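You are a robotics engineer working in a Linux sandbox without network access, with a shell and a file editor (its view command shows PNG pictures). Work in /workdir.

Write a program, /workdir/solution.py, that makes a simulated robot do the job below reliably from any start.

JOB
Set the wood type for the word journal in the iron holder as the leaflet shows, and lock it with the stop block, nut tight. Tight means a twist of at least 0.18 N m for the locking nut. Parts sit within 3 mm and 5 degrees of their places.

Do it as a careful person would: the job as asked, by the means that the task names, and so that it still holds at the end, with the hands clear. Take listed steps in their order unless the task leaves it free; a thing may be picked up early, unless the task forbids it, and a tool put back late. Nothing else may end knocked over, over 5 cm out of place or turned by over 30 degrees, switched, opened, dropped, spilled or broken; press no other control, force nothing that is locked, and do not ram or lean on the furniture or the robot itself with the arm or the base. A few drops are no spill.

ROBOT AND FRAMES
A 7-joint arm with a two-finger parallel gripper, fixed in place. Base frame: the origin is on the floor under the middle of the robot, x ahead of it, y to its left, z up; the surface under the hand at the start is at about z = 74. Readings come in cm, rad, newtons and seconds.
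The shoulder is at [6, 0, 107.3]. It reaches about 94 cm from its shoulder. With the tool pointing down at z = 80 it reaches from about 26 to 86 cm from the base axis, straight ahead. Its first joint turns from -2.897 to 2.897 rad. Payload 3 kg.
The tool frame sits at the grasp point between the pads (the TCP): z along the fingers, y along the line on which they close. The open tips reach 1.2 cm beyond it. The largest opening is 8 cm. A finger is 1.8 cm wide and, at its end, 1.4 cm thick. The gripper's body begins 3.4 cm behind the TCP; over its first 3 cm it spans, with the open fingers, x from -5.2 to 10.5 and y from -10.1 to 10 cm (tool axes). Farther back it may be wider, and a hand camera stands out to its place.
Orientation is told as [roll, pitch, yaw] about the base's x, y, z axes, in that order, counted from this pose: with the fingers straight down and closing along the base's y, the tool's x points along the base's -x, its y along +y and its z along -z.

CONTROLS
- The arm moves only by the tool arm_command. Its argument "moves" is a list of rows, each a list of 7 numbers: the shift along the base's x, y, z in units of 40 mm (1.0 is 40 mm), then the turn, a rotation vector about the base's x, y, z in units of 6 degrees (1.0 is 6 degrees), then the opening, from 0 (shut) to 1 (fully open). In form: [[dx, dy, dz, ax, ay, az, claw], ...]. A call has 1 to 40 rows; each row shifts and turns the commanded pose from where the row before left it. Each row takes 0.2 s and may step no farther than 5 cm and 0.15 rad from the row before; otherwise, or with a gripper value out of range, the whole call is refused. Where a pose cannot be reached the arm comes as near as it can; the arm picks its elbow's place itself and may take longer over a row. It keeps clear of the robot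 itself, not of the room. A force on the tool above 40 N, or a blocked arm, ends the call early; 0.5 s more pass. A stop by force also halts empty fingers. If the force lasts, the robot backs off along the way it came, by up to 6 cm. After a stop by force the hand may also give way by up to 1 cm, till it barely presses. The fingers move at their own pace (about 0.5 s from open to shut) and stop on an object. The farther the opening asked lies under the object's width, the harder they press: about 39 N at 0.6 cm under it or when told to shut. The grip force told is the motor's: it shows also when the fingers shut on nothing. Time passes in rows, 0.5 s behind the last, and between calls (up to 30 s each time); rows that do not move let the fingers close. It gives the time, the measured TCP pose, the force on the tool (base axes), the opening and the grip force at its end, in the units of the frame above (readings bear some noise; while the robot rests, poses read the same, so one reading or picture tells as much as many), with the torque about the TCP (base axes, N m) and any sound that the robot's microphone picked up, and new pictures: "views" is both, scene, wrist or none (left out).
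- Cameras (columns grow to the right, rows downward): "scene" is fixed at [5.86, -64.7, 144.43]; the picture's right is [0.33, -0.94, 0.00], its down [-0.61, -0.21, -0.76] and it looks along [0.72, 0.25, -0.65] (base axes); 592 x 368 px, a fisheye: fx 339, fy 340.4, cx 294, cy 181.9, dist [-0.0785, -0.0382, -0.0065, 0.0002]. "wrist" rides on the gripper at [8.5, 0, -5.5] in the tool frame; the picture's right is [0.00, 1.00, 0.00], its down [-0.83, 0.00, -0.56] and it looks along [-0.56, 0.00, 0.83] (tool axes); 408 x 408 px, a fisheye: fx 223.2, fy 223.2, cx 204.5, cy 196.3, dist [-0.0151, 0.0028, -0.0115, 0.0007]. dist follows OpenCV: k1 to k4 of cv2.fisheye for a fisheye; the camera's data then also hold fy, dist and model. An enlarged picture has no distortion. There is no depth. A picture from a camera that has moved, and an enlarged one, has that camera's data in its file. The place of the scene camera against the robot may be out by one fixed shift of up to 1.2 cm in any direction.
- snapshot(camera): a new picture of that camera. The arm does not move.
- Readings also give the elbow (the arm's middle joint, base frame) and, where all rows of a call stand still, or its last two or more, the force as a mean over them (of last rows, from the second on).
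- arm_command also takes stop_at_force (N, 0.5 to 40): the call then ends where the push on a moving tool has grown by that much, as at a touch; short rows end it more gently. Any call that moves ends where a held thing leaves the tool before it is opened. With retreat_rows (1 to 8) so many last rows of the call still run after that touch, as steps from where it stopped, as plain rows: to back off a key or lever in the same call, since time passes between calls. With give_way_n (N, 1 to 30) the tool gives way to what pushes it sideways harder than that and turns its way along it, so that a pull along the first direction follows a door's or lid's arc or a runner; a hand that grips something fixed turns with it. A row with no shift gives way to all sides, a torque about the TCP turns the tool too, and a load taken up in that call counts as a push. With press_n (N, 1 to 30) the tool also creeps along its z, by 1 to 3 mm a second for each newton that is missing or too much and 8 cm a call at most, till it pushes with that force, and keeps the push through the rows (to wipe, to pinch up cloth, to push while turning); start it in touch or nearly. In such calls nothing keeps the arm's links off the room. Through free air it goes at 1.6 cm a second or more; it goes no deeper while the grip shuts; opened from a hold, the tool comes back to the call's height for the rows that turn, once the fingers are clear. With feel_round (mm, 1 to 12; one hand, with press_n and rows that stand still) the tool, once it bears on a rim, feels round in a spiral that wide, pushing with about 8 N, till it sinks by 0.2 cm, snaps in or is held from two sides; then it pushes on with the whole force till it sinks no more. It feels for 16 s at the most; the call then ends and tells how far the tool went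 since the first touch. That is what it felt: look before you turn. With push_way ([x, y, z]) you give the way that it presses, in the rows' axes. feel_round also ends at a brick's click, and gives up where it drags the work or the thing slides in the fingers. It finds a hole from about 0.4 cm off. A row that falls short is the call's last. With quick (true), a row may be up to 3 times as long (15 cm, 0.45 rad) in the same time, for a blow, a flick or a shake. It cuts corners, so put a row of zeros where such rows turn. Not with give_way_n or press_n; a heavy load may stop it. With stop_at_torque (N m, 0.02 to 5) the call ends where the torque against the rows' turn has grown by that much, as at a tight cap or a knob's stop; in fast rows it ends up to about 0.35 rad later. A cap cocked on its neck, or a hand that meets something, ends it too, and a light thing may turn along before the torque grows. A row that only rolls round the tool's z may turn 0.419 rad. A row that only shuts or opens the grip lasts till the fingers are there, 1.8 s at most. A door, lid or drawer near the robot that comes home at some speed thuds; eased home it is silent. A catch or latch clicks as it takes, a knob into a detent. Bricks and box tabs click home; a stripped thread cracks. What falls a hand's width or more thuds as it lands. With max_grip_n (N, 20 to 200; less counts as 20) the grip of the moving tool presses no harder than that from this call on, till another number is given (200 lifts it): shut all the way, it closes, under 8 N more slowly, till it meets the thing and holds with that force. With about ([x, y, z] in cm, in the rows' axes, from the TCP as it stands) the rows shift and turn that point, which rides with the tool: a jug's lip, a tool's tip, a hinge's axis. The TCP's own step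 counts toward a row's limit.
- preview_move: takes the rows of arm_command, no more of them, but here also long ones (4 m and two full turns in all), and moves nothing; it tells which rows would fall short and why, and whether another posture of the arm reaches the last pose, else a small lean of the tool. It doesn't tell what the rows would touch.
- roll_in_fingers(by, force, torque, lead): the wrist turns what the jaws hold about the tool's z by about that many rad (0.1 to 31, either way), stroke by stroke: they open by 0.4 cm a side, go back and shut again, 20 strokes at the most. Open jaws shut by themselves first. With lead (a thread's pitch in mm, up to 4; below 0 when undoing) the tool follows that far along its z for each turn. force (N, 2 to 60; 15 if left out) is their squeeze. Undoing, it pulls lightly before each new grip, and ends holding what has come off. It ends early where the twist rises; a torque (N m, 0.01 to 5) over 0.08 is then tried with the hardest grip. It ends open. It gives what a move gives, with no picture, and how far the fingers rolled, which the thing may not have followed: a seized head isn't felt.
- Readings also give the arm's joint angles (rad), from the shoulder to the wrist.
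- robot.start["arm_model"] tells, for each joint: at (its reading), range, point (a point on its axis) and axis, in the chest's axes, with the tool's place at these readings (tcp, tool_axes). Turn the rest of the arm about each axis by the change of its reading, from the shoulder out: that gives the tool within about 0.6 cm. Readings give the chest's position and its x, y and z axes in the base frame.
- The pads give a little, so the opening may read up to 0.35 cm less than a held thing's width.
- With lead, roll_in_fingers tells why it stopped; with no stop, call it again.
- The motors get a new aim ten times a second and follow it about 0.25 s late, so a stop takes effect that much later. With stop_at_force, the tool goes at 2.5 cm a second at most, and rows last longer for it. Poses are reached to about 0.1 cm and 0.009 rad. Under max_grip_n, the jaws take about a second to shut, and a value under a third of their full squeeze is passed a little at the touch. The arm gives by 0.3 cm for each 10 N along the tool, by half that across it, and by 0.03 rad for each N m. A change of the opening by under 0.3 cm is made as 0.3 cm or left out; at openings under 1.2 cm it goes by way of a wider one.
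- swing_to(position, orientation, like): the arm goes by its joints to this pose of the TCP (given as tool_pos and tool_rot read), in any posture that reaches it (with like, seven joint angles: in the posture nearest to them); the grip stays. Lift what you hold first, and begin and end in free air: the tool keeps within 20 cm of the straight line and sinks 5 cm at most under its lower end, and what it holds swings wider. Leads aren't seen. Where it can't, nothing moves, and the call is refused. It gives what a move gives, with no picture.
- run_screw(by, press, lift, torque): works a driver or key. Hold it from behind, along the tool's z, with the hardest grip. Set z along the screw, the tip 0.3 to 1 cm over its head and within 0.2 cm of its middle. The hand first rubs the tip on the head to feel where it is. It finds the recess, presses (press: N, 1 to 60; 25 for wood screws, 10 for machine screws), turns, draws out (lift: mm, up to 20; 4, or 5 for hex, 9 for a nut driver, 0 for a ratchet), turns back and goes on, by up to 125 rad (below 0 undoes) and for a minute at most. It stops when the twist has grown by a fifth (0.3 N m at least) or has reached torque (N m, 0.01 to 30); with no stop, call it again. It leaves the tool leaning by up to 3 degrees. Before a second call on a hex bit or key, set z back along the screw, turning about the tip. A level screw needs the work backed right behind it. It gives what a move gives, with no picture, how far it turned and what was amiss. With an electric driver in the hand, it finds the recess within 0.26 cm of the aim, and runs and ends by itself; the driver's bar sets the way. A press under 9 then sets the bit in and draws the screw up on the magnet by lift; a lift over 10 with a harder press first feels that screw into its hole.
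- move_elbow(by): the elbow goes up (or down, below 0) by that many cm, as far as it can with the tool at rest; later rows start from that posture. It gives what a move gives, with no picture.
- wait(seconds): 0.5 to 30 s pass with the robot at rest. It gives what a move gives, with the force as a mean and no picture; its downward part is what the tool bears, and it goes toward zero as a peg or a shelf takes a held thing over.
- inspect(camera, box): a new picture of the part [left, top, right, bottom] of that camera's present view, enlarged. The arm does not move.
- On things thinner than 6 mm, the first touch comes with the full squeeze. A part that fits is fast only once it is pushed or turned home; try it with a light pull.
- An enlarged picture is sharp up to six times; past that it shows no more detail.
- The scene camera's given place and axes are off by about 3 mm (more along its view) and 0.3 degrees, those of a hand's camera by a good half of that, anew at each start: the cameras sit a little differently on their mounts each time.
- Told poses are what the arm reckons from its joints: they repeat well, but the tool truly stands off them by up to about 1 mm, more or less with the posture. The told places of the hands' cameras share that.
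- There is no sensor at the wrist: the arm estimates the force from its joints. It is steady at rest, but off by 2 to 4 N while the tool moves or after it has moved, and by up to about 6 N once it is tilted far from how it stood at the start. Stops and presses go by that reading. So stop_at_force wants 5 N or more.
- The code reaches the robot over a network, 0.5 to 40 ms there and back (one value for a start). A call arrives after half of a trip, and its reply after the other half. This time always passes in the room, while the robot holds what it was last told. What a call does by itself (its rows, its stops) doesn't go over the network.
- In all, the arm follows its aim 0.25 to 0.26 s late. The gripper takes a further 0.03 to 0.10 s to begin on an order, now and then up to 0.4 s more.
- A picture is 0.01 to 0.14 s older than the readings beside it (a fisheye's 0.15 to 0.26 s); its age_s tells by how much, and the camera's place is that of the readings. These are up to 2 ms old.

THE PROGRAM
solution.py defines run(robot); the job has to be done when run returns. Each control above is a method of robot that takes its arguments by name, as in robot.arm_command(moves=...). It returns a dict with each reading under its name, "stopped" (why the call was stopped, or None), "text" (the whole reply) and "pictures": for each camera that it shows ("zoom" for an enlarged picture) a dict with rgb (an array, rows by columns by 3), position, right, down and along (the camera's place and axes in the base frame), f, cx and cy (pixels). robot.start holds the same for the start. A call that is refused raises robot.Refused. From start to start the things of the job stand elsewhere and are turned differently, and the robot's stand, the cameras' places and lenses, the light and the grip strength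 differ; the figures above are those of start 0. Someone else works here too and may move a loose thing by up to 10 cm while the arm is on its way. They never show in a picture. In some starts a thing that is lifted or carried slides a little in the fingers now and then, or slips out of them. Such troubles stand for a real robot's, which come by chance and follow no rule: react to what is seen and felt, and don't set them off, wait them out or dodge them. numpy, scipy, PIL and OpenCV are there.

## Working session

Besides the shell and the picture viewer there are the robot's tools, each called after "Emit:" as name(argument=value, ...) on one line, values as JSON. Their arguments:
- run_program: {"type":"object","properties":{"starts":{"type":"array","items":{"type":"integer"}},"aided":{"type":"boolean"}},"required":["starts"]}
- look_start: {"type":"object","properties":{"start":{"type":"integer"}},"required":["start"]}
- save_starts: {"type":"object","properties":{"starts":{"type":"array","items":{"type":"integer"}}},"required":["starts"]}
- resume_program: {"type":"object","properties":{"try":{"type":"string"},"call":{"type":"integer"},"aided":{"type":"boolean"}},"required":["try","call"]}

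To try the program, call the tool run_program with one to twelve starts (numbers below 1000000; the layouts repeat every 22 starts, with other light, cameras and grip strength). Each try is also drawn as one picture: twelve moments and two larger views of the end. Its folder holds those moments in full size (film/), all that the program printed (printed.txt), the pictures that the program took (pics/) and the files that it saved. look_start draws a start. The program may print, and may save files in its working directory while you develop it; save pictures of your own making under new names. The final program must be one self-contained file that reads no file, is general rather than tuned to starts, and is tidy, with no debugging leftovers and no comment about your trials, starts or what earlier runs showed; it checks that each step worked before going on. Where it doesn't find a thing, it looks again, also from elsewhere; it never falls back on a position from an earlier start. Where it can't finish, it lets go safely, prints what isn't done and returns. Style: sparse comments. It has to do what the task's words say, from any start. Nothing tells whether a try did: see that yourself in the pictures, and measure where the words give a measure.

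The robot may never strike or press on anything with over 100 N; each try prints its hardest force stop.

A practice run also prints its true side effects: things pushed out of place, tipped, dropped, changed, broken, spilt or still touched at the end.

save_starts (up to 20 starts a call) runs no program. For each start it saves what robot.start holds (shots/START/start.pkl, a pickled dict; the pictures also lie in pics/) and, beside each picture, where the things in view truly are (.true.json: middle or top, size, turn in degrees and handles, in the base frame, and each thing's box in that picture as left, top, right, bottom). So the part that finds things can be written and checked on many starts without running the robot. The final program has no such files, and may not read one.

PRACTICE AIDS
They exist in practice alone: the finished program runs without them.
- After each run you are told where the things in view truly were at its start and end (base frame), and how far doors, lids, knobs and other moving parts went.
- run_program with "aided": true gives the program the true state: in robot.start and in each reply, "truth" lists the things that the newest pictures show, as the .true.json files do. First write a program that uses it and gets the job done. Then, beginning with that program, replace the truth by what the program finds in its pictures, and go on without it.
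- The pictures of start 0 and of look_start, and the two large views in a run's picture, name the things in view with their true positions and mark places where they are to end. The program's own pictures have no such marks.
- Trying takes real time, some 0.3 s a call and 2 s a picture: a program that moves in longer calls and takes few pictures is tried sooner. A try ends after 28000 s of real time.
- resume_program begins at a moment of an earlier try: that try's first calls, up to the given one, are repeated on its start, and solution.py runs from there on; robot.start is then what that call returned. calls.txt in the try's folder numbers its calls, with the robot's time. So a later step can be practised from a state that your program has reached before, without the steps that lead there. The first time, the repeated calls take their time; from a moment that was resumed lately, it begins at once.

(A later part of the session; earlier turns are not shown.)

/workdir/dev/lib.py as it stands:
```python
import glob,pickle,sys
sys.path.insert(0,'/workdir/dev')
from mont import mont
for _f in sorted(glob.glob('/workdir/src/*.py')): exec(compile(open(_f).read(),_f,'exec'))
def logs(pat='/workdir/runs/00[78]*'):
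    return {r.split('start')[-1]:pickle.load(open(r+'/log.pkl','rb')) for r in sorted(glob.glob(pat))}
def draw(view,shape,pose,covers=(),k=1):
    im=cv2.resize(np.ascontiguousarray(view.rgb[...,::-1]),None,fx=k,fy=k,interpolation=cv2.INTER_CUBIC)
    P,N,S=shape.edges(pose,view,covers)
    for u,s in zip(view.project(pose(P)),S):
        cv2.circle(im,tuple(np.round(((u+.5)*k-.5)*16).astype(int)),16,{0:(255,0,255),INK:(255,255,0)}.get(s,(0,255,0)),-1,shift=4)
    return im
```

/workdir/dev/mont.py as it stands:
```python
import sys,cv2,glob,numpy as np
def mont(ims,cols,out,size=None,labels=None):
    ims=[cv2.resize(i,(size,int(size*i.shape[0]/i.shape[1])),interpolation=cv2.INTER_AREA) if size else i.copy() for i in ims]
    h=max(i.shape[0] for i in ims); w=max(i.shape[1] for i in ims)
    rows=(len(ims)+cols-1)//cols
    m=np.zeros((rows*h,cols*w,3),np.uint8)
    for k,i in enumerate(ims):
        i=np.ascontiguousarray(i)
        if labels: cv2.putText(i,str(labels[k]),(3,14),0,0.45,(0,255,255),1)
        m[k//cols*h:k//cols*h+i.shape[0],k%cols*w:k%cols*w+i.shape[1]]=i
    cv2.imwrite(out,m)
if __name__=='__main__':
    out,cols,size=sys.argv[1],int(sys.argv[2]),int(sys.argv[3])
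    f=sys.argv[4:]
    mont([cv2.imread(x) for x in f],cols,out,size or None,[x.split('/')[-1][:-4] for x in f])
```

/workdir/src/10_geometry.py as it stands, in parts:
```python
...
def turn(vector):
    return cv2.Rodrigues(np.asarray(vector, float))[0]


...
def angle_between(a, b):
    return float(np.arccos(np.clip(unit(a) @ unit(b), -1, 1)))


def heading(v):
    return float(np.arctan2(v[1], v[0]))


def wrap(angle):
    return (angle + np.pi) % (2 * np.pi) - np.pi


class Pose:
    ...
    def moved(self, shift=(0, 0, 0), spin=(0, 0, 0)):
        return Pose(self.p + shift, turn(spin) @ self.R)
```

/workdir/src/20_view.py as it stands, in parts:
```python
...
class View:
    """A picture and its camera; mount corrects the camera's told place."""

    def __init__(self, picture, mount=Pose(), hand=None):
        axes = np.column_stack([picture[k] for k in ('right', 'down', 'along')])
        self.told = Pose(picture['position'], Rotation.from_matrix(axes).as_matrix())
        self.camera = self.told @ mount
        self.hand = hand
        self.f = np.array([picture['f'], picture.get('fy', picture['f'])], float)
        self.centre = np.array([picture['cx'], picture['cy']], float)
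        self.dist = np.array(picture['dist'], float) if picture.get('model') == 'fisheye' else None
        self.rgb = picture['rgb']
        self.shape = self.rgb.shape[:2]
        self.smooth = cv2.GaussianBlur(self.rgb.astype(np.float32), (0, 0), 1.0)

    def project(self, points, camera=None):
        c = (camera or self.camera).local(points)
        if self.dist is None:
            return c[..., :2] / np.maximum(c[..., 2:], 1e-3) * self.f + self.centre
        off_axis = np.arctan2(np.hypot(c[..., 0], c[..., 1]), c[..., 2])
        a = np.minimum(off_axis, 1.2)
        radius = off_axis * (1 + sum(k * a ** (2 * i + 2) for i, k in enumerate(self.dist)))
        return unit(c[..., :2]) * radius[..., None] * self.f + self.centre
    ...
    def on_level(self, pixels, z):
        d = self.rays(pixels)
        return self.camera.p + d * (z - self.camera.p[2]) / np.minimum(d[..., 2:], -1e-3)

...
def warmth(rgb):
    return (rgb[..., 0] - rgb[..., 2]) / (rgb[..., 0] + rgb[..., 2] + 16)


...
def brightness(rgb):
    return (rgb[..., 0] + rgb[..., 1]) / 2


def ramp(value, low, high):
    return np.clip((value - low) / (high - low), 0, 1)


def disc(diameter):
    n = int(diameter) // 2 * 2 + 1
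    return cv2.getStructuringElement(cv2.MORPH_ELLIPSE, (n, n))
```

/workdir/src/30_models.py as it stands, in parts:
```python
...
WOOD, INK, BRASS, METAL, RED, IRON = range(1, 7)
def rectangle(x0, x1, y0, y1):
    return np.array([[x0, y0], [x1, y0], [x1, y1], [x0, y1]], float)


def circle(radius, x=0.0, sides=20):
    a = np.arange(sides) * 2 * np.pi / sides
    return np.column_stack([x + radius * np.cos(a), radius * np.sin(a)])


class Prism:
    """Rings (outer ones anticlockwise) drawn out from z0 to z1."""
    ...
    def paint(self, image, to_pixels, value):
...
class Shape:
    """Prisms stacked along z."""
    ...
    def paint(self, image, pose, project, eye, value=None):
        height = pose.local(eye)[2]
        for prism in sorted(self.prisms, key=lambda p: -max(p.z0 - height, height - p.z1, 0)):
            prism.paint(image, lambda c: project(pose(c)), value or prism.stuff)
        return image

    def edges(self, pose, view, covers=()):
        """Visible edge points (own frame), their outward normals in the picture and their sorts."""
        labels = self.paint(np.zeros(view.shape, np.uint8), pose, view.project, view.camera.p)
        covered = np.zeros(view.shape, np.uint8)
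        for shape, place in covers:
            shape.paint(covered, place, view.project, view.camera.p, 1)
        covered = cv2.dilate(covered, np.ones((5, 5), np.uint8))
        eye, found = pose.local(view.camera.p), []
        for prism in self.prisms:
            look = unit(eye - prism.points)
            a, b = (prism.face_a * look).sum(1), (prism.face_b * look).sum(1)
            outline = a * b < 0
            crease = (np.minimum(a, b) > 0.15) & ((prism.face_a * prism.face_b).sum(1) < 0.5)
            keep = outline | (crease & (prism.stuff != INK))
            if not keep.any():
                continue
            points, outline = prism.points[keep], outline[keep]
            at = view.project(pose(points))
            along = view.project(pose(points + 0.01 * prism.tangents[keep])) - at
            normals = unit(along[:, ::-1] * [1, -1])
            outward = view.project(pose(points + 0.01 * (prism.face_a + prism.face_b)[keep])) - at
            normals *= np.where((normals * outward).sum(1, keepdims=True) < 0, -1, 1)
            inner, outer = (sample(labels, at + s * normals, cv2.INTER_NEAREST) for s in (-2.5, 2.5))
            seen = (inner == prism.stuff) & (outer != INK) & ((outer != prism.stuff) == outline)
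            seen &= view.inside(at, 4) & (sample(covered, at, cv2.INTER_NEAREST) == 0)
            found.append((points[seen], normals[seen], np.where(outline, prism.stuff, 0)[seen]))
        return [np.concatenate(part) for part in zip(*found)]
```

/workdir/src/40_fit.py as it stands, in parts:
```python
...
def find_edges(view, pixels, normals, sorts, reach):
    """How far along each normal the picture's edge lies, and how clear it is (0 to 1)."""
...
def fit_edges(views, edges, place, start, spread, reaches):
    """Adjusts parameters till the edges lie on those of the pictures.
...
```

View /tmp/a.png

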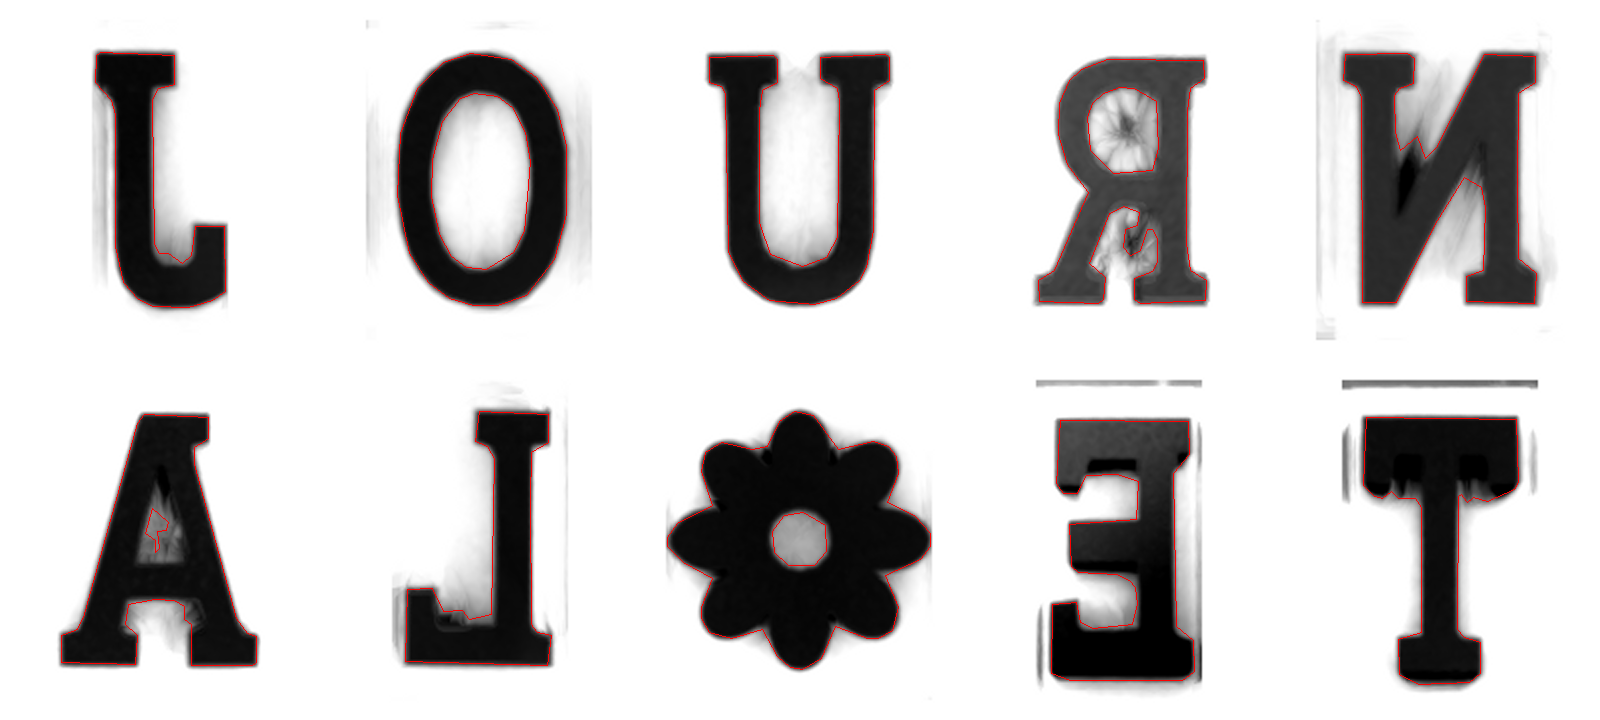

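```bash
cd /workdir; python3 - <<'E'
import numpy as np, textwrap
G={'J':((160,180),[[(96,53),(175,53),(175,85),(160,88),(153,97),(153,245),(160,259),(175,264),(189,259),(194,245),(194,225),(227,225),(226,292),(205,303),(172,306),(140,299),(122,283),(115,255),(115,97),(108,88),(96,85)]]),
'U':((800,180),[[(709,55),(778,55),(778,85),(766,88),(761,97),(761,235),(772,258),(800,266),(828,258),(839,235),(839,97),(834,88),(822,85),(822,55),(891,55),(891,85),(880,88),(874,97),(874,245),(864,278),(838,298),(800,305),(762,298),(736,278),(726,245),(726,97),(720,88),(709,85)]]),
'R':((1120,180),[[(1206,57),(1206,84),(1193,88),(1188,97),(1188,262),(1194,272),(1206,276),(1206,304),(1136,304),(1136,276),(1149,272),(1155,262),(1155,205),(1120,205),(1091,264),(1105,276),(1105,304),(1037,304),(1037,276),(1053,268),(1089,191),(1068,170),(1057,135),(1060,98),(1078,70),(1110,57)],[(1155,91),(1155,171),(1114,172),(1096,158),(1089,130),(1096,102),(1114,90)]]),
'N':((1440,180),[[(1344,55),(1413,55),(1413,85),(1401,88),(1395,97),(1395,218),(1484,55),(1536,55),(1536,85),(1524,88),(1518,97),(1518,262),(1524,271),(1536,274),(1536,305),(1466,305),(1466,274),(1478,271),(1484,262),(1484,140),(1396,305),(1361,305),(1361,97),(1355,88),(1344,85)]]),
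'A':((160,540),[[(142,415),(208,415),(208,443),(192,448),(240,628),(257,634),(257,665),(190,665),(190,634),(203,628),(195,597),(130,597),(122,628),(136,634),(136,665),(62,665),(62,634),(78,628)],[(161,463),(184,563),(137,563)]]),
'L':((480,540),[[(477,414),(551,414),(551,443),(538,447),(532,456),(532,622),(538,631),(551,634),(551,665),(407,665),(407,590),(438,590),(438,622),(446,630),(494,630),(494,456),(488,447),(477,443)]]),
'E':((1120,540),[[(1057,415),(1190,415),(1190,443),(1178,448),(1173,457),(1173,622),(1178,631),(1190,636),(1190,665),(1051,665),(1051,598),(1079,598),(1081,628),(1138,628),(1138,555),(1070,555),(1070,520),(1138,520),(1138,452),(1085,452),(1083,482),(1057,482)]]),
'T':((1440,540),[[(1363,415),(1517,415),(1517,485),(1490,485),(1487,452),(1458,452),(1458,625),(1465,633),(1481,636),(1481,665),(1399,665),(1399,636),(1415,633),(1422,625),(1422,452),(1393,452),(1390,485),(1363,485)]])}
def oval(a,b,n):
    t=np.arange(n)*2*np.pi/n; f=lambda c:np.sign(c)*abs(c)**.88
    return [(round(a*x),-round(b*y)) for x,y in zip(f(np.cos(t)),f(np.sin(t)))]
G['O']=((0,0),[oval(85,126,20),oval(49,89,16)])
W=dict(J=1.51,O=2.36,U=2.47,R=2.21,N=2.57,A=2.67,L=1.9,E=1.8,T=2.09)
out='# Width of each block, and the outline of its mirrored letter as x,y in tenths of a mm.\nLETTERS = {\n'
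for k in 'JOURNALET':
    c,rings=G[k]; txt=[]
    for i,r in enumerate(rings):
        r=(np.array(r)-c)*[1,-1]
        area=np.sum(r[:,0]*np.roll(r[:,1],-1)-r[:,1]*np.roll(r[:,0],-1))
        if (area>0)!=(i==0): r=r[::-1]
        txt.append(' '.join(f'{x},{y}' for x,y in r))
    lines=textwrap.wrap(' / '.join(txt),98,break_on_hyphens=False)
    out+=f"    '{k}': ({W[k]}, "+('\n'+' '*10).join(f"'{l}{' ' if j<len(lines)-1 else ''}'" for j,l in enumerate(lines))+'),\n'
out+='}\n'
open('src/32_letters.py','w').write(out)
E
cat > src/34_kinds.py <<'E'
ROW = ['J', 'O', 'U', 'R', 'N', 'A', 'L', 'flower']
STEPS = ROW + ['stop', 'nut']


class Kind:
    """A loose thing. Its own frame, at its middle, is the holder's once it is set."""

    def __init__(self, name, half, prisms, two_way=False):
        self.name, self.half, self.shape, self.two_way = name, np.array(half), Shape(prisms), two_way
        self.skin = np.vstack([p.points[::2] for p in prisms if p.stuff != INK or p.z1 - p.z0 > 0.1])

    def depth(self, R):
        """How far it reaches below its middle."""
        return -(self.shape.corners @ R[2]).min()


def type_block(name, width, rings):
    side = width / 2 - 0.015
    return Kind(name, (width / 2, 1.7, 1.15), [Prism(WOOD, [rectangle(-side, side, -1.685, 1.685)], -1.15, 0.83),
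                                               Prism(INK, rings, 0.83, 1.16, 0.15)], name in ('O', 'flower'))


def flower_rings():
    a = np.arange(48) * np.pi / 24
    return [(0.87 + 0.44 * np.abs(np.cos(4 * a)))[:, None] * circle(1, sides=48), circle(0.28, sides=8)[::-1]]


def bore(radius, z):
    return [Prism(INK, [circle(radius, sides=16)], low, low + 0.005) for low in (z, -z - 0.005)]


KINDS = {name: type_block(name, width, [np.array([xy.split(',') for xy in ring.split()], float) / 100
                                        for ring in outline.split('/')])
         for name, (width, outline) in LETTERS.items()}
KINDS['flower'] = type_block('flower', 2.8, flower_rings())
TYPES = list(KINDS.values())
KINDS['stop'] = Kind('stop', (1.8, 1.7, 1.0),
                     [Prism(METAL, [rectangle(-1.785, 1.785, -1.685, 1.685)], -1, 1), *bore(0.37, 1.0)], True)
KINDS['nut'] = Kind('nut', (1.3, 1.3, 0.75), [Prism(BRASS, [circle(1.27, sides=32)], -0.25, 0.75),
                                              Prism(BRASS, [circle(0.6)], -0.75, -0.25), *bore(0.3, 0.75)], True)

# The holder's frame lies on the board under its middle, x toward the red end.
BED, RAIL_TOP, RED_TOP, STUD_TOP, RED_FACE, STUD_X = 1.05, 2.1, 2.63, 4.2, 11.08, -9.28
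HOLDER = Shape([Prism(IRON, [rectangle(-12.55, 12.55, -3.18, 3.18)], 0, BED, 0.4),
                Prism(BRASS, [rectangle(-RED_FACE, RED_FACE, 1.8, 2.21)], BED, RAIL_TOP, 0.3),
                Prism(BRASS, [rectangle(-RED_FACE, RED_FACE, -2.21, -1.8)], BED, RAIL_TOP, 0.3),
                Prism(RED, [rectangle(RED_FACE, 12.06, -2.21, 2.21)], BED, RED_TOP, 0.15)])
STUD = Shape([Prism(METAL, [circle(0.3, STUD_X, 12)], BED, STUD_TOP)])
BOARD_HALF, BOARD_HEIGHT = np.array([33.0, 12.0]), 0.9

CAMERA = Pose((8.5, 0, -5.5), np.array([[0, 1, 0], [-0.8268, 0, -0.5625], [-0.5625, 0, 0.8268]]).T)
FINGER = Shape([Prism(IRON, [np.array([[0, 1.25], [0, -3.4], [3.0, -3.4], [1.6, 1.25]])], -1.05, 1.05)])
PALM = Shape([Prism(IRON, [rectangle(-3.3, 3.3, -10.2, 10.2)], -5.0, -3.4)])


def hand_covers(tool, opening):
    """The hand's parts that hide things from its camera."""
    return [(PALM, tool)] + [(FINGER, tool @ Pose(s * opening / 2 * Y, np.column_stack([s * Y, Z, s * X])))
                             for s in (1, -1)]


E
sed -i 's/def __init__(self, picture, mount=Pose(), hand=None):/def __init__(self, picture, mount=Pose(), covers=()):/; s/        self.hand = hand/        self.covers = list(covers)/' src/20_view.py
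python3 - <<'E'
s=open('/workdir/src/30_models.py').read()
s=s.replace('''        covered = np.zeros(view.shape, np.uint8)
        for shape, place in covers:
            shape.paint(covered, place, view.project, view.camera.p, 1)
        covered = cv2.dilate(covered, np.ones((5, 5), np.uint8))
''','''        covered = view.hidden | view.mask(covers) if covers else view.hidden
''').replace("        return [np.concatenate(part) for part in zip(*found)]","        return [np.concatenate(part) for part in zip(*found)] if found else ([], [], [])")
open('/workdir/src/30_models.py','w').write(s)
s=open('/workdir/src/20_view.py').read()
s=s.replace("        self.covers = list(covers)\n","").replace('''(0, 0), 1.0)
''','''(0, 0), 1.0)
        self.hidden = self.mask(covers)

    def mask(self, shapes):
        image = np.zeros(self.shape, np.uint8)
        for shape, pose in shapes:
            shape.paint(image, pose, self.project, self.camera.p, 1)
        return cv2.dilate(image, np.ones((5, 5), np.uint8))
''')
open('/workdir/src/20_view.py','w').write(s)
E
cat > src/50_recognise.py <<'E'
# ---------------------------------------------------------------- recognising the loose things

class Part:
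    def __init__(self, kind, pose, support=0.0, score=0.0):
        self.kind, self.pose, self.support, self.score = kind, pose, support, score
        self.sure = True

    @property
    def tilt(self):
        """How far its face is turned from up; the stop block has two."""
        tilt = angle_between(self.pose.R[:, 2], Z)
        return min(tilt, np.pi - tilt) if self.kind.name == 'stop' else tilt


def colour_maps(view, point, grey):
    """How well each pixel suits wood or brass, and ink, from -1 to 1; grey is the table's warmth."""
    warm, bright = warmth(view.smooth), brightness(view.smooth)
    wood = ramp(warm - grey, 0.11, 0.18)
    near = np.zeros(view.shape, np.uint8)
    cv2.circle(near, tuple(int(c) for c in view.project(point)), int(2.5 * view.scale(point)), 1, -1)
    lit = bright[(wood > 0.7) & (near > 0)]
    light = np.percentile(lit, 85) if len(lit) > 30 else 200.0
    ink = ramp(bright / light, 0.68, 0.52) * ramp(warm - grey, -0.16, -0.1)
    ink *= np.maximum(1 - wood, ramp(bright / light, 0.3, 0.22))
    seen = 1 - view.hidden.astype(np.float32)
    return ((2 * wood * (1 - ink) - 1) * seen).astype(np.float32), ((2 * ink - 1) * seen).astype(np.float32)


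def attitudes(kind, all_ways):
    """Turns in which a thing may lie: face up, or else tipped, on a side or face down."""
    if kind.name == 'nut':
        tips = [turn(X * t * DEG) for t in (22, 48, 70, 90, 158)]
        return [np.eye(3), turn(X * np.pi)] + [turn(Z * a * DEG) @ t for t in tips for a in range(0, 360, 20)]
    turns = [turn(Z * a * DEG) for a in range(0, 180 if kind.two_way else 360, 12)]
    if not all_ways:
        return turns
    tips = [turn(20 * DEG * np.array([np.cos(a), np.sin(a), 0])) for a in np.arange(6) * np.pi / 3]
    sides = [turn(v * np.pi / 2) for v in (Y, -Y, X, -X, 2 * Y)]
    return [t @ r for t in tips for r in turns] + [turn(Z * a * DEG) @ s for s in sides for a in range(0, 360, 15)]


def rough_places(view, maps, point, ground, choices):
    """For each (kind, turn), the place near point where its colours suit the picture best."""
    k = 9 / view.scale(point)
    corner = view.project(point) - 35.5 / k
    window = np.array([[k, 0, -k * corner[0]], [0, k, -k * corner[1]]])
    wood, ink = (cv2.warpAffine(cv2.GaussianBlur(m, (0, 0), 0.6 / k), window, (72, 72)) for m in maps)
    both = np.dstack([wood, ink])
    colours = np.zeros((8, 2), np.float32)
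    colours[[WOOD, BRASS], 0], colours[INK, 1] = 1, 1.3
    found = []
    for kind, R in choices:
        level = ground + kind.depth(R)
        pose = Pose(view.on_level(corner + 35.5 / k, level), R)
        labels = kind.shape.paint(np.zeros((48, 48), np.uint8), pose,
                                  lambda p: (view.project(p) - corner) * k - 12, view.camera.p)
        _, gain, _, at = cv2.minMaxLoc(cv2.matchTemplate(both, colours[labels], cv2.TM_CCORR))
        found.append(Part(kind, Pose(view.on_level(corner + (np.array(at) + 23.5) / k, level), R), score=gain))
    return sorted(found, key=lambda part: -part.score)


def refine(kind, pose, views, reaches=(0.35, 0.25, 0.18, 0.12, 0.08), spread=(0.5, 0.5, 0.5, 0.2, 0.2, 0.2)):
    x, (sorts, support) = fit_edges(views, lambda x, v: kind.shape.edges(pose.moved(x[:3], x[3:]), v),
                                    lambda x, v: (pose.moved(x[:3], x[3:]), v.camera), np.zeros(6), spread, reaches)
    weights = np.where(sorts == 0, 0.3, 1)
    return Part(kind, pose.moved(x[:3], x[3:]), (weights * support).sum() / (weights.sum() + 3))


def colour_fit(part, view, maps):
    """The area (cm2) that the part explains, and the area that it takes up."""
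    labels = part.kind.shape.paint(np.zeros(view.shape, np.uint8), part.pose, view.project, view.camera.p)
    gain = maps[0][(labels == WOOD) | (labels == BRASS)].sum() + maps[1][labels == INK].sum()
    return np.array([gain, np.count_nonzero(labels[view.hidden == 0])]) / view.scale(part.pose.p) ** 2


def distinct(parts, count):
    kept = []
    for part in parts:
        axes = [2] if part.kind.name == 'nut' else [1, 2]
        if all(k.kind is not part.kind or (k.pose.R * part.pose.R).sum(0)[axes].min() < 0.85 for k in kept):
            kept.append(part)
        if len(kept) == count:
            break
    return kept


def match_colours(views, point, ground, grey, kinds, all_ways):
    """Readings of the wooden or brass thing near point, the best first."""
    maps = [colour_maps(v, point, grey) for v in views]
    choices = [(kind, R) for kind in kinds for R in attitudes(kind, all_ways)]
    rough = rough_places(views[0], maps[0], point, ground, choices)
    tried = distinct(rough, 10 if all_ways else 4)
    tried += distinct([p for p in rough if p.kind.name == 'nut' and p not in tried], 3)
    readings = [refine(p.kind, refine(p.kind, p.pose, views[:1], (0.35, 0.25)).pose, views) for p in tried]
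    best = max(readings, key=lambda p: p.support)
    if best.kind.name != 'nut':
        twins = [(k, best.pose @ Pose(R=turn(Z * a))) for k in kinds for a in (0, np.pi)
                 if k.name != 'nut' and abs(k.half[0] - best.kind.half[0]) < 0.13 and (k is not best.kind or a)]
        readings += [refine(kind, pose, views, (0.15, 0.1, 0.08)) for kind, pose in twins]
    areas = np.array([sum(colour_fit(p, v, m) for v, m in zip(views, maps)) for p in readings])
    whole = max(areas[areas[:, 0].argmax(), 1], 1.0)
    for part, gain in zip(readings, areas[:, 0]):
        part.score = (part.support + gain / whole) / 2
    return sorted(readings, key=lambda p: -p.score)


def dark_spots(rgb, scale, grey):
    """How much each pixel looks like the stop block's hole; scale is in pixels to the cm."""
    bright = cv2.GaussianBlur(brightness(rgb), (0, 0), 0.1 * scale) + 10
    ring = disc(1.7 * scale)
    ring = ring - cv2.erode(ring, disc(3), borderValue=0)
    plain = np.abs(warmth(rgb) - grey) < 0.14
    plain = cv2.filter2D(plain.astype(np.float32), -1, ring / ring.sum()) > 0.9
    return (1 - bright / cv2.erode(bright, ring)) * plain


def match_stop(views, point, ground, grey):
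    """Readings of the stop block, sought from its hole, the best first."""
    view, kind = views[0], KINDS['stop']
    scale = view.scale(point)
    spots = dark_spots(view.smooth, scale, grey) * (1 - view.hidden)
    rows, columns = np.indices(view.shape)
    u, v = view.project(point)
    spots[np.hypot(columns - u, rows - v) > 2.5 * scale] = 0
    _, depth, _, at = cv2.minMaxLoc(spots)
    if depth < 0.15:
        return []
    hole = (spots > depth / 2) & (np.hypot(columns - at[0], rows - at[1]) < 0.7 * scale)
    hole = np.array([columns[hole].mean(), rows[hole].mean()])
    rough = []
    for R in attitudes(kind, True):
        face = R[:, 2] * np.sign(R[:, 2] @ (view.camera.p - point))
        pose = Pose(view.on_level(hole, ground + kind.depth(R) + face[2]) - face, R)
        points, normals, sorts = kind.shape.edges(pose, view)
        if len(points) > 20:
            offset, clear = find_edges(view, view.project(pose(points)), normals, sorts, 0.25 * scale)
            rough.append(Part(kind, pose, score=np.mean(clear * np.exp(-(offset / scale / 0.2) ** 2))))
    readings = [refine(kind, refine(kind, p.pose, views[:1], (0.3, 0.2)).pose, views)
                for p in distinct(sorted(rough, key=lambda p: -p.score), 6)]
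    if readings:
        best = max(readings, key=lambda p: p.support)
        readings.append(refine(kind, best.pose @ Pose(R=turn(Z * np.pi / 2)), views, (0.2, 0.15, 0.1, 0.08)))
    for part in readings:
        part.score = part.support
    return sorted(readings, key=lambda p: -p.score)


def recognise(views, point, ground, grey, kinds):
    readings = []
    coloured = [k for k in kinds if k.name != 'stop']
    if coloured and (colour_maps(views[0], point, grey)[0] > 0.5).sum() > views[0].scale(point) ** 2:
        readings = match_colours(views, point, ground, grey, coloured, False)
        if readings[0].score < 0.8:
            readings += match_colours(views, point, ground, grey, coloured, True)
    if KINDS['stop'] in kinds and max((p.score for p in readings), default=0) < 0.7:
        readings += match_stop(views, point, ground, grey)
    return sorted(readings, key=lambda p: -p.score)


E
cat >> dev/lib.py <<'E'
def short(n): return {'flower block':'flower','stop block':'stop','locking nut':'nut'}.get(n) or n.split()[1].upper()
def mkview(z,m):
    return View(z,Pose(m[:3],turn(m[3:])),hand_covers(Pose(*z['pose']),z['width']) if 'dist' not in z else ())
def greyof(L):
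    z=[z for z in L if z['tag']=='wide'][1]; w=warmth(z['rgb'].astype(np.float32))[:60]; return float(np.median(w))
E
cat > /tmp/rec.py <<'E'
exec(open('/workdir/dev/lib.py').read())
import time
cv2.setNumThreads(1)
M=pickle.load(open('/tmp/mounts.pkl','rb')); LL=logs()
mode=sys.argv[1]; rng=np.random.default_rng(0); ims=[];lab=[];rows=[]
for s,L in LL.items():
    if len(sys.argv)>2 and s not in sys.argv[2:]: continue
    grey=greyof(L); T=L[-1]['truth']
    for n,t in T.items():
        if 'block' not in n and 'nut' not in n: continue
        Z_=[z for z in L if z['tag']==mode+' '+n]
        if not Z_: continue
        V=[mkview(z,M[s][1]) for z in Z_][:(2 if mode=='near' else 1)]
        t0=time.time(); pt=np.array(t['centre'])+rng.normal(0,.3,3)*[1,1,0]
        R=recognise(V,pt,t['foot_top_z'][0],grey,list(KINDS.values()))
        if not R: print(s,n,'NONE'); ims.append(V[0].rgb[...,::-1]); lab.append(s+n); continue
        b=R[0]; k=short(n)
        dy=np.degrees(wrap(heading(b.pose.R[:,0])-t['yaw']*DEG))
        if b.kind.two_way: dy=(dy+90)%180-90
        if k=='nut' or t['tilt']>60: dy=0
        other=[p for p in R if p.kind is not b.kind or (not b.kind.two_way and (p.pose.R*b.pose.R).sum(0).min()<.5) or (k=='stop' and abs(p.pose.R[:,0]@b.pose.R[:,0])<.5) or (k=='nut' and p.pose.R[:,2]@b.pose.R[:,2]<.9)]
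        mg=b.score-(other[0].score if other else 0); e=b.pose.p-t['centre']; dt=b.tilt/DEG-t['tilt']
        bad=b.kind.name!=k or abs(dy)>4 or np.abs(e).max()>(.45 if mode=='far' else .3) or abs(dt)>5 or b.score<.7 or mg<.02
        rows.append([b.score,b.support,*e,dy,dt,time.time()-t0])
        if bad:
            print(s,k,'T',t['tilt'],'->',b.kind.name,'sc %.2f sup %.2f mg %.3f'%(b.score,b.support,mg),other[0].kind.name if other else '',e.round(2),'dy %.1f dt %.1f'%(dy,dt))
            ims.append(draw(V[0],b.kind.shape,b.pose)); lab.append(s+' '+k+'>'+b.kind.name)
rows=np.array(rows); print(len(rows),'median',np.median(rows,0).round(2),'p90abs',np.percentile(abs(rows),90,axis=0).round(2),'mean t',rows[:,-1].mean())
if ims: mont(ims[:40],8,f'/tmp/{mode}.png',240,lab)
E
export OMP_NUM_THREADS=1; (timeout 550 python3 /tmp/rec.py far > /tmp/far.txt 2>&1 &) ; timeout 550 python3 /tmp/rec.py near; sleep 5; cat /tmp/far.txt
```

```text
13 R T 0 -> E sc 0.69 sup 0.68 mg 0.023 L [-0.14 -0.14 -0.06] dy -0.2 dt 0.4
16 nut T 48 -> nut sc 0.70 sup 0.54 mg 0.272 nut [ 0.37  0.1  -0.42] dy 0.0 dt 0.9
23 N T 23 -> L sc 0.70 sup 0.73 mg 0.006 R [-0.41 -0.13 -0.22] dy 0.3 dt 134.7
26 N T 0 -> N sc 0.79 sup 0.84 mg 0.018 N [-0.   -0.09 -0.02] dy 0.0 dt 0.2
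27 U T 90 -> U sc 0.91 sup 0.85 mg 0.003 N [-0.08 -0.07 -0.02] dy 0.0 dt -0.0
28 N T 90 -> U sc 0.88 sup 0.84 mg 0.016 U [-0.    0.04 -0.12] dy 0.0 dt 0.6
37 N T 23 -> N sc 0.72 sup 0.73 mg 0.018 N [0.06 0.06 0.11] dy 1.3 dt -0.7
42 O T 0 -> O sc 0.69 sup 0.66 mg 0.160 U [0.11 0.07 0.18] dy 0.2 dt 0.5
42 U T 20 -> U sc 0.76 sup 0.85 mg 0.001 U [-0.04  0.03 -0.3 ] dy -179.6 dt 141.3
42 R T 90 -> R sc 0.84 sup 0.80 mg 0.004 R [ 0.09  0.04 -0.07] dy 0.0 dt -0.1
124 median [ 0.81  0.84  0.01 -0.   -0.05  0.    0.48  0.69] p90abs [0.87 0.91 0.11 0.13 0.17 0.56 1.31 3.97] mean t 2.037921490207795
```

```bash
sleep 20; cat /tmp/far.txt; cd /workdir; python3 -c "
import cv2,numpy as np
a=cv2.imread('/tmp/near.png');b=cv2.imread('/tmp/far.png');cv2.imwrite('/tmp/a.png',np.vstack([a,b]))"
```

```text
13 stop block NONE
13 E T 0 -> E sc 0.68 sup 0.74 mg 0.123 L [ 0.07 -0.06 -0.14] dy 0.4 dt 0.7
16 R T 0 -> R sc 0.68 sup 0.78 mg 0.127 R [ 0.1  -0.03  0.11] dy -0.1 dt 0.4
23 N T 23 -> T sc 0.73 sup 0.71 mg 0.000 T [-0.38 -0.12 -0.21] dy -1.0 dt 151.8
23 stop T 0 -> stop sc 0.90 sup 0.90 mg 0.240 stop [ 0.12  0.3  -0.52] dy 0.5 dt 0.9
23 nut T 0 -> nut sc 0.83 sup 0.79 mg 0.000 nut [0.02 0.12 0.5 ] dy 0.0 dt 160.9
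23 E T 0 -> E sc 0.65 sup 0.76 mg 0.106 L [-0.04  0.06 -0.02] dy 0.5 dt 1.1
25 nut T 0 -> nut sc 0.75 sup 0.77 mg 0.019 nut [-0.15 -0.28  0.17] dy 0.0 dt 1.9
25 E T 0 -> E sc 0.62 sup 0.75 mg 0.114 L [-0.08 -0.12 -0.1 ] dy 0.2 dt 0.9
26 N T 0 -> N sc 0.77 sup 0.85 mg 0.010 N [-0.09 -0.1   0.26] dy 0.3 dt 0.5
26 E T 0 -> E sc 0.62 sup 0.75 mg 0.107 L [ 0.02 -0.01  0.08] dy 0.3 dt 1.3
27 U T 90 -> A sc 0.91 sup 0.91 mg 0.007 U [-0.17 -0.05  0.13] dy 0.0 dt -3.0
27 N T 0 -> N sc 0.79 sup 0.87 mg 0.017 N [-0.16 -0.04  0.15] dy 0.1 dt 0.7
28 N T 90 -> A sc 0.90 sup 0.89 mg 0.007 N [ 0.03  0.01 -0.34] dy 0.0 dt -1.2
28 stop T 0 -> stop sc 0.90 sup 0.90 mg 0.077 stop [ 0.32  0.12 -0.65] dy 0.2 dt 1.0
28 E T 0 -> E sc 0.64 sup 0.76 mg 0.107 L [ 0.07  0.03 -0.18] dy 0.2 dt 0.9
33 J T 22 -> J sc 0.77 sup 0.88 mg 0.002 J [-0.1   0.04 -0.03] dy -0.6 dt -0.4
33 flower T 16 -> flower sc 0.70 sup 0.85 mg 0.265 A [-0.06 -0.06  0.19] dy 0.4 dt 0.4
37 O T 0 -> O sc 0.84 sup 0.85 mg 0.177 U [ 0.02 -0.14  0.46] dy 0.1 dt 0.6
37 N T 23 -> L sc 0.68 sup 0.64 mg 0.002 L [-0.34 -0.15  0.01] dy -180.0 dt 134.3
42 U T 20 -> U sc 0.79 sup 0.86 mg 0.000 U [ 0.02  0.   -0.32] dy 0.3 dt 140.8
42 R T 90 -> R sc 0.89 sup 0.88 mg 0.016 R [-0.08 -0.06  0.11] dy 0.0 dt -0.4
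42 N T 0 -> N sc 0.84 sup 0.89 mg 0.016 N [ 0.03 -0.08  0.14] dy 0.5 dt 0.8
42 L T 0 -> L sc 0.69 sup 0.86 mg 0.177 E [ 0.1  -0.   -0.02] dy -0.3 dt 0.3
42 E T 0 -> E sc 0.67 sup 0.76 mg 0.104 L [ 0.14 -0.08 -0.03] dy 0.2 dt 0.6
43 J T 0 -> J sc 0.69 sup 0.79 mg 0.143 J [ 0.07  0.15 -0.03] dy -0.1 dt 0.6
43 U T 13 -> U sc 0.81 sup 0.90 mg 0.002 U [ 0.1   0.13 -0.52] dy 0.3 dt 153.9
43 N T 0 -> N sc 0.78 sup 0.84 mg 0.018 N [-0.03  0.2   0.07] dy 0.0 dt 0.3
43 E T 0 -> E sc 0.63 sup 0.76 mg 0.109 L [ 0.09  0.13 -0.01] dy 0.3 dt 1.0
123 median [ 0.79  0.85 -0.04 -0.02  0.06  0.    0.6   3.35] p90abs [0.88 0.91 0.18 0.15 0.31 0.59 1.93 3.81] mean t 2.4333148681051364
```

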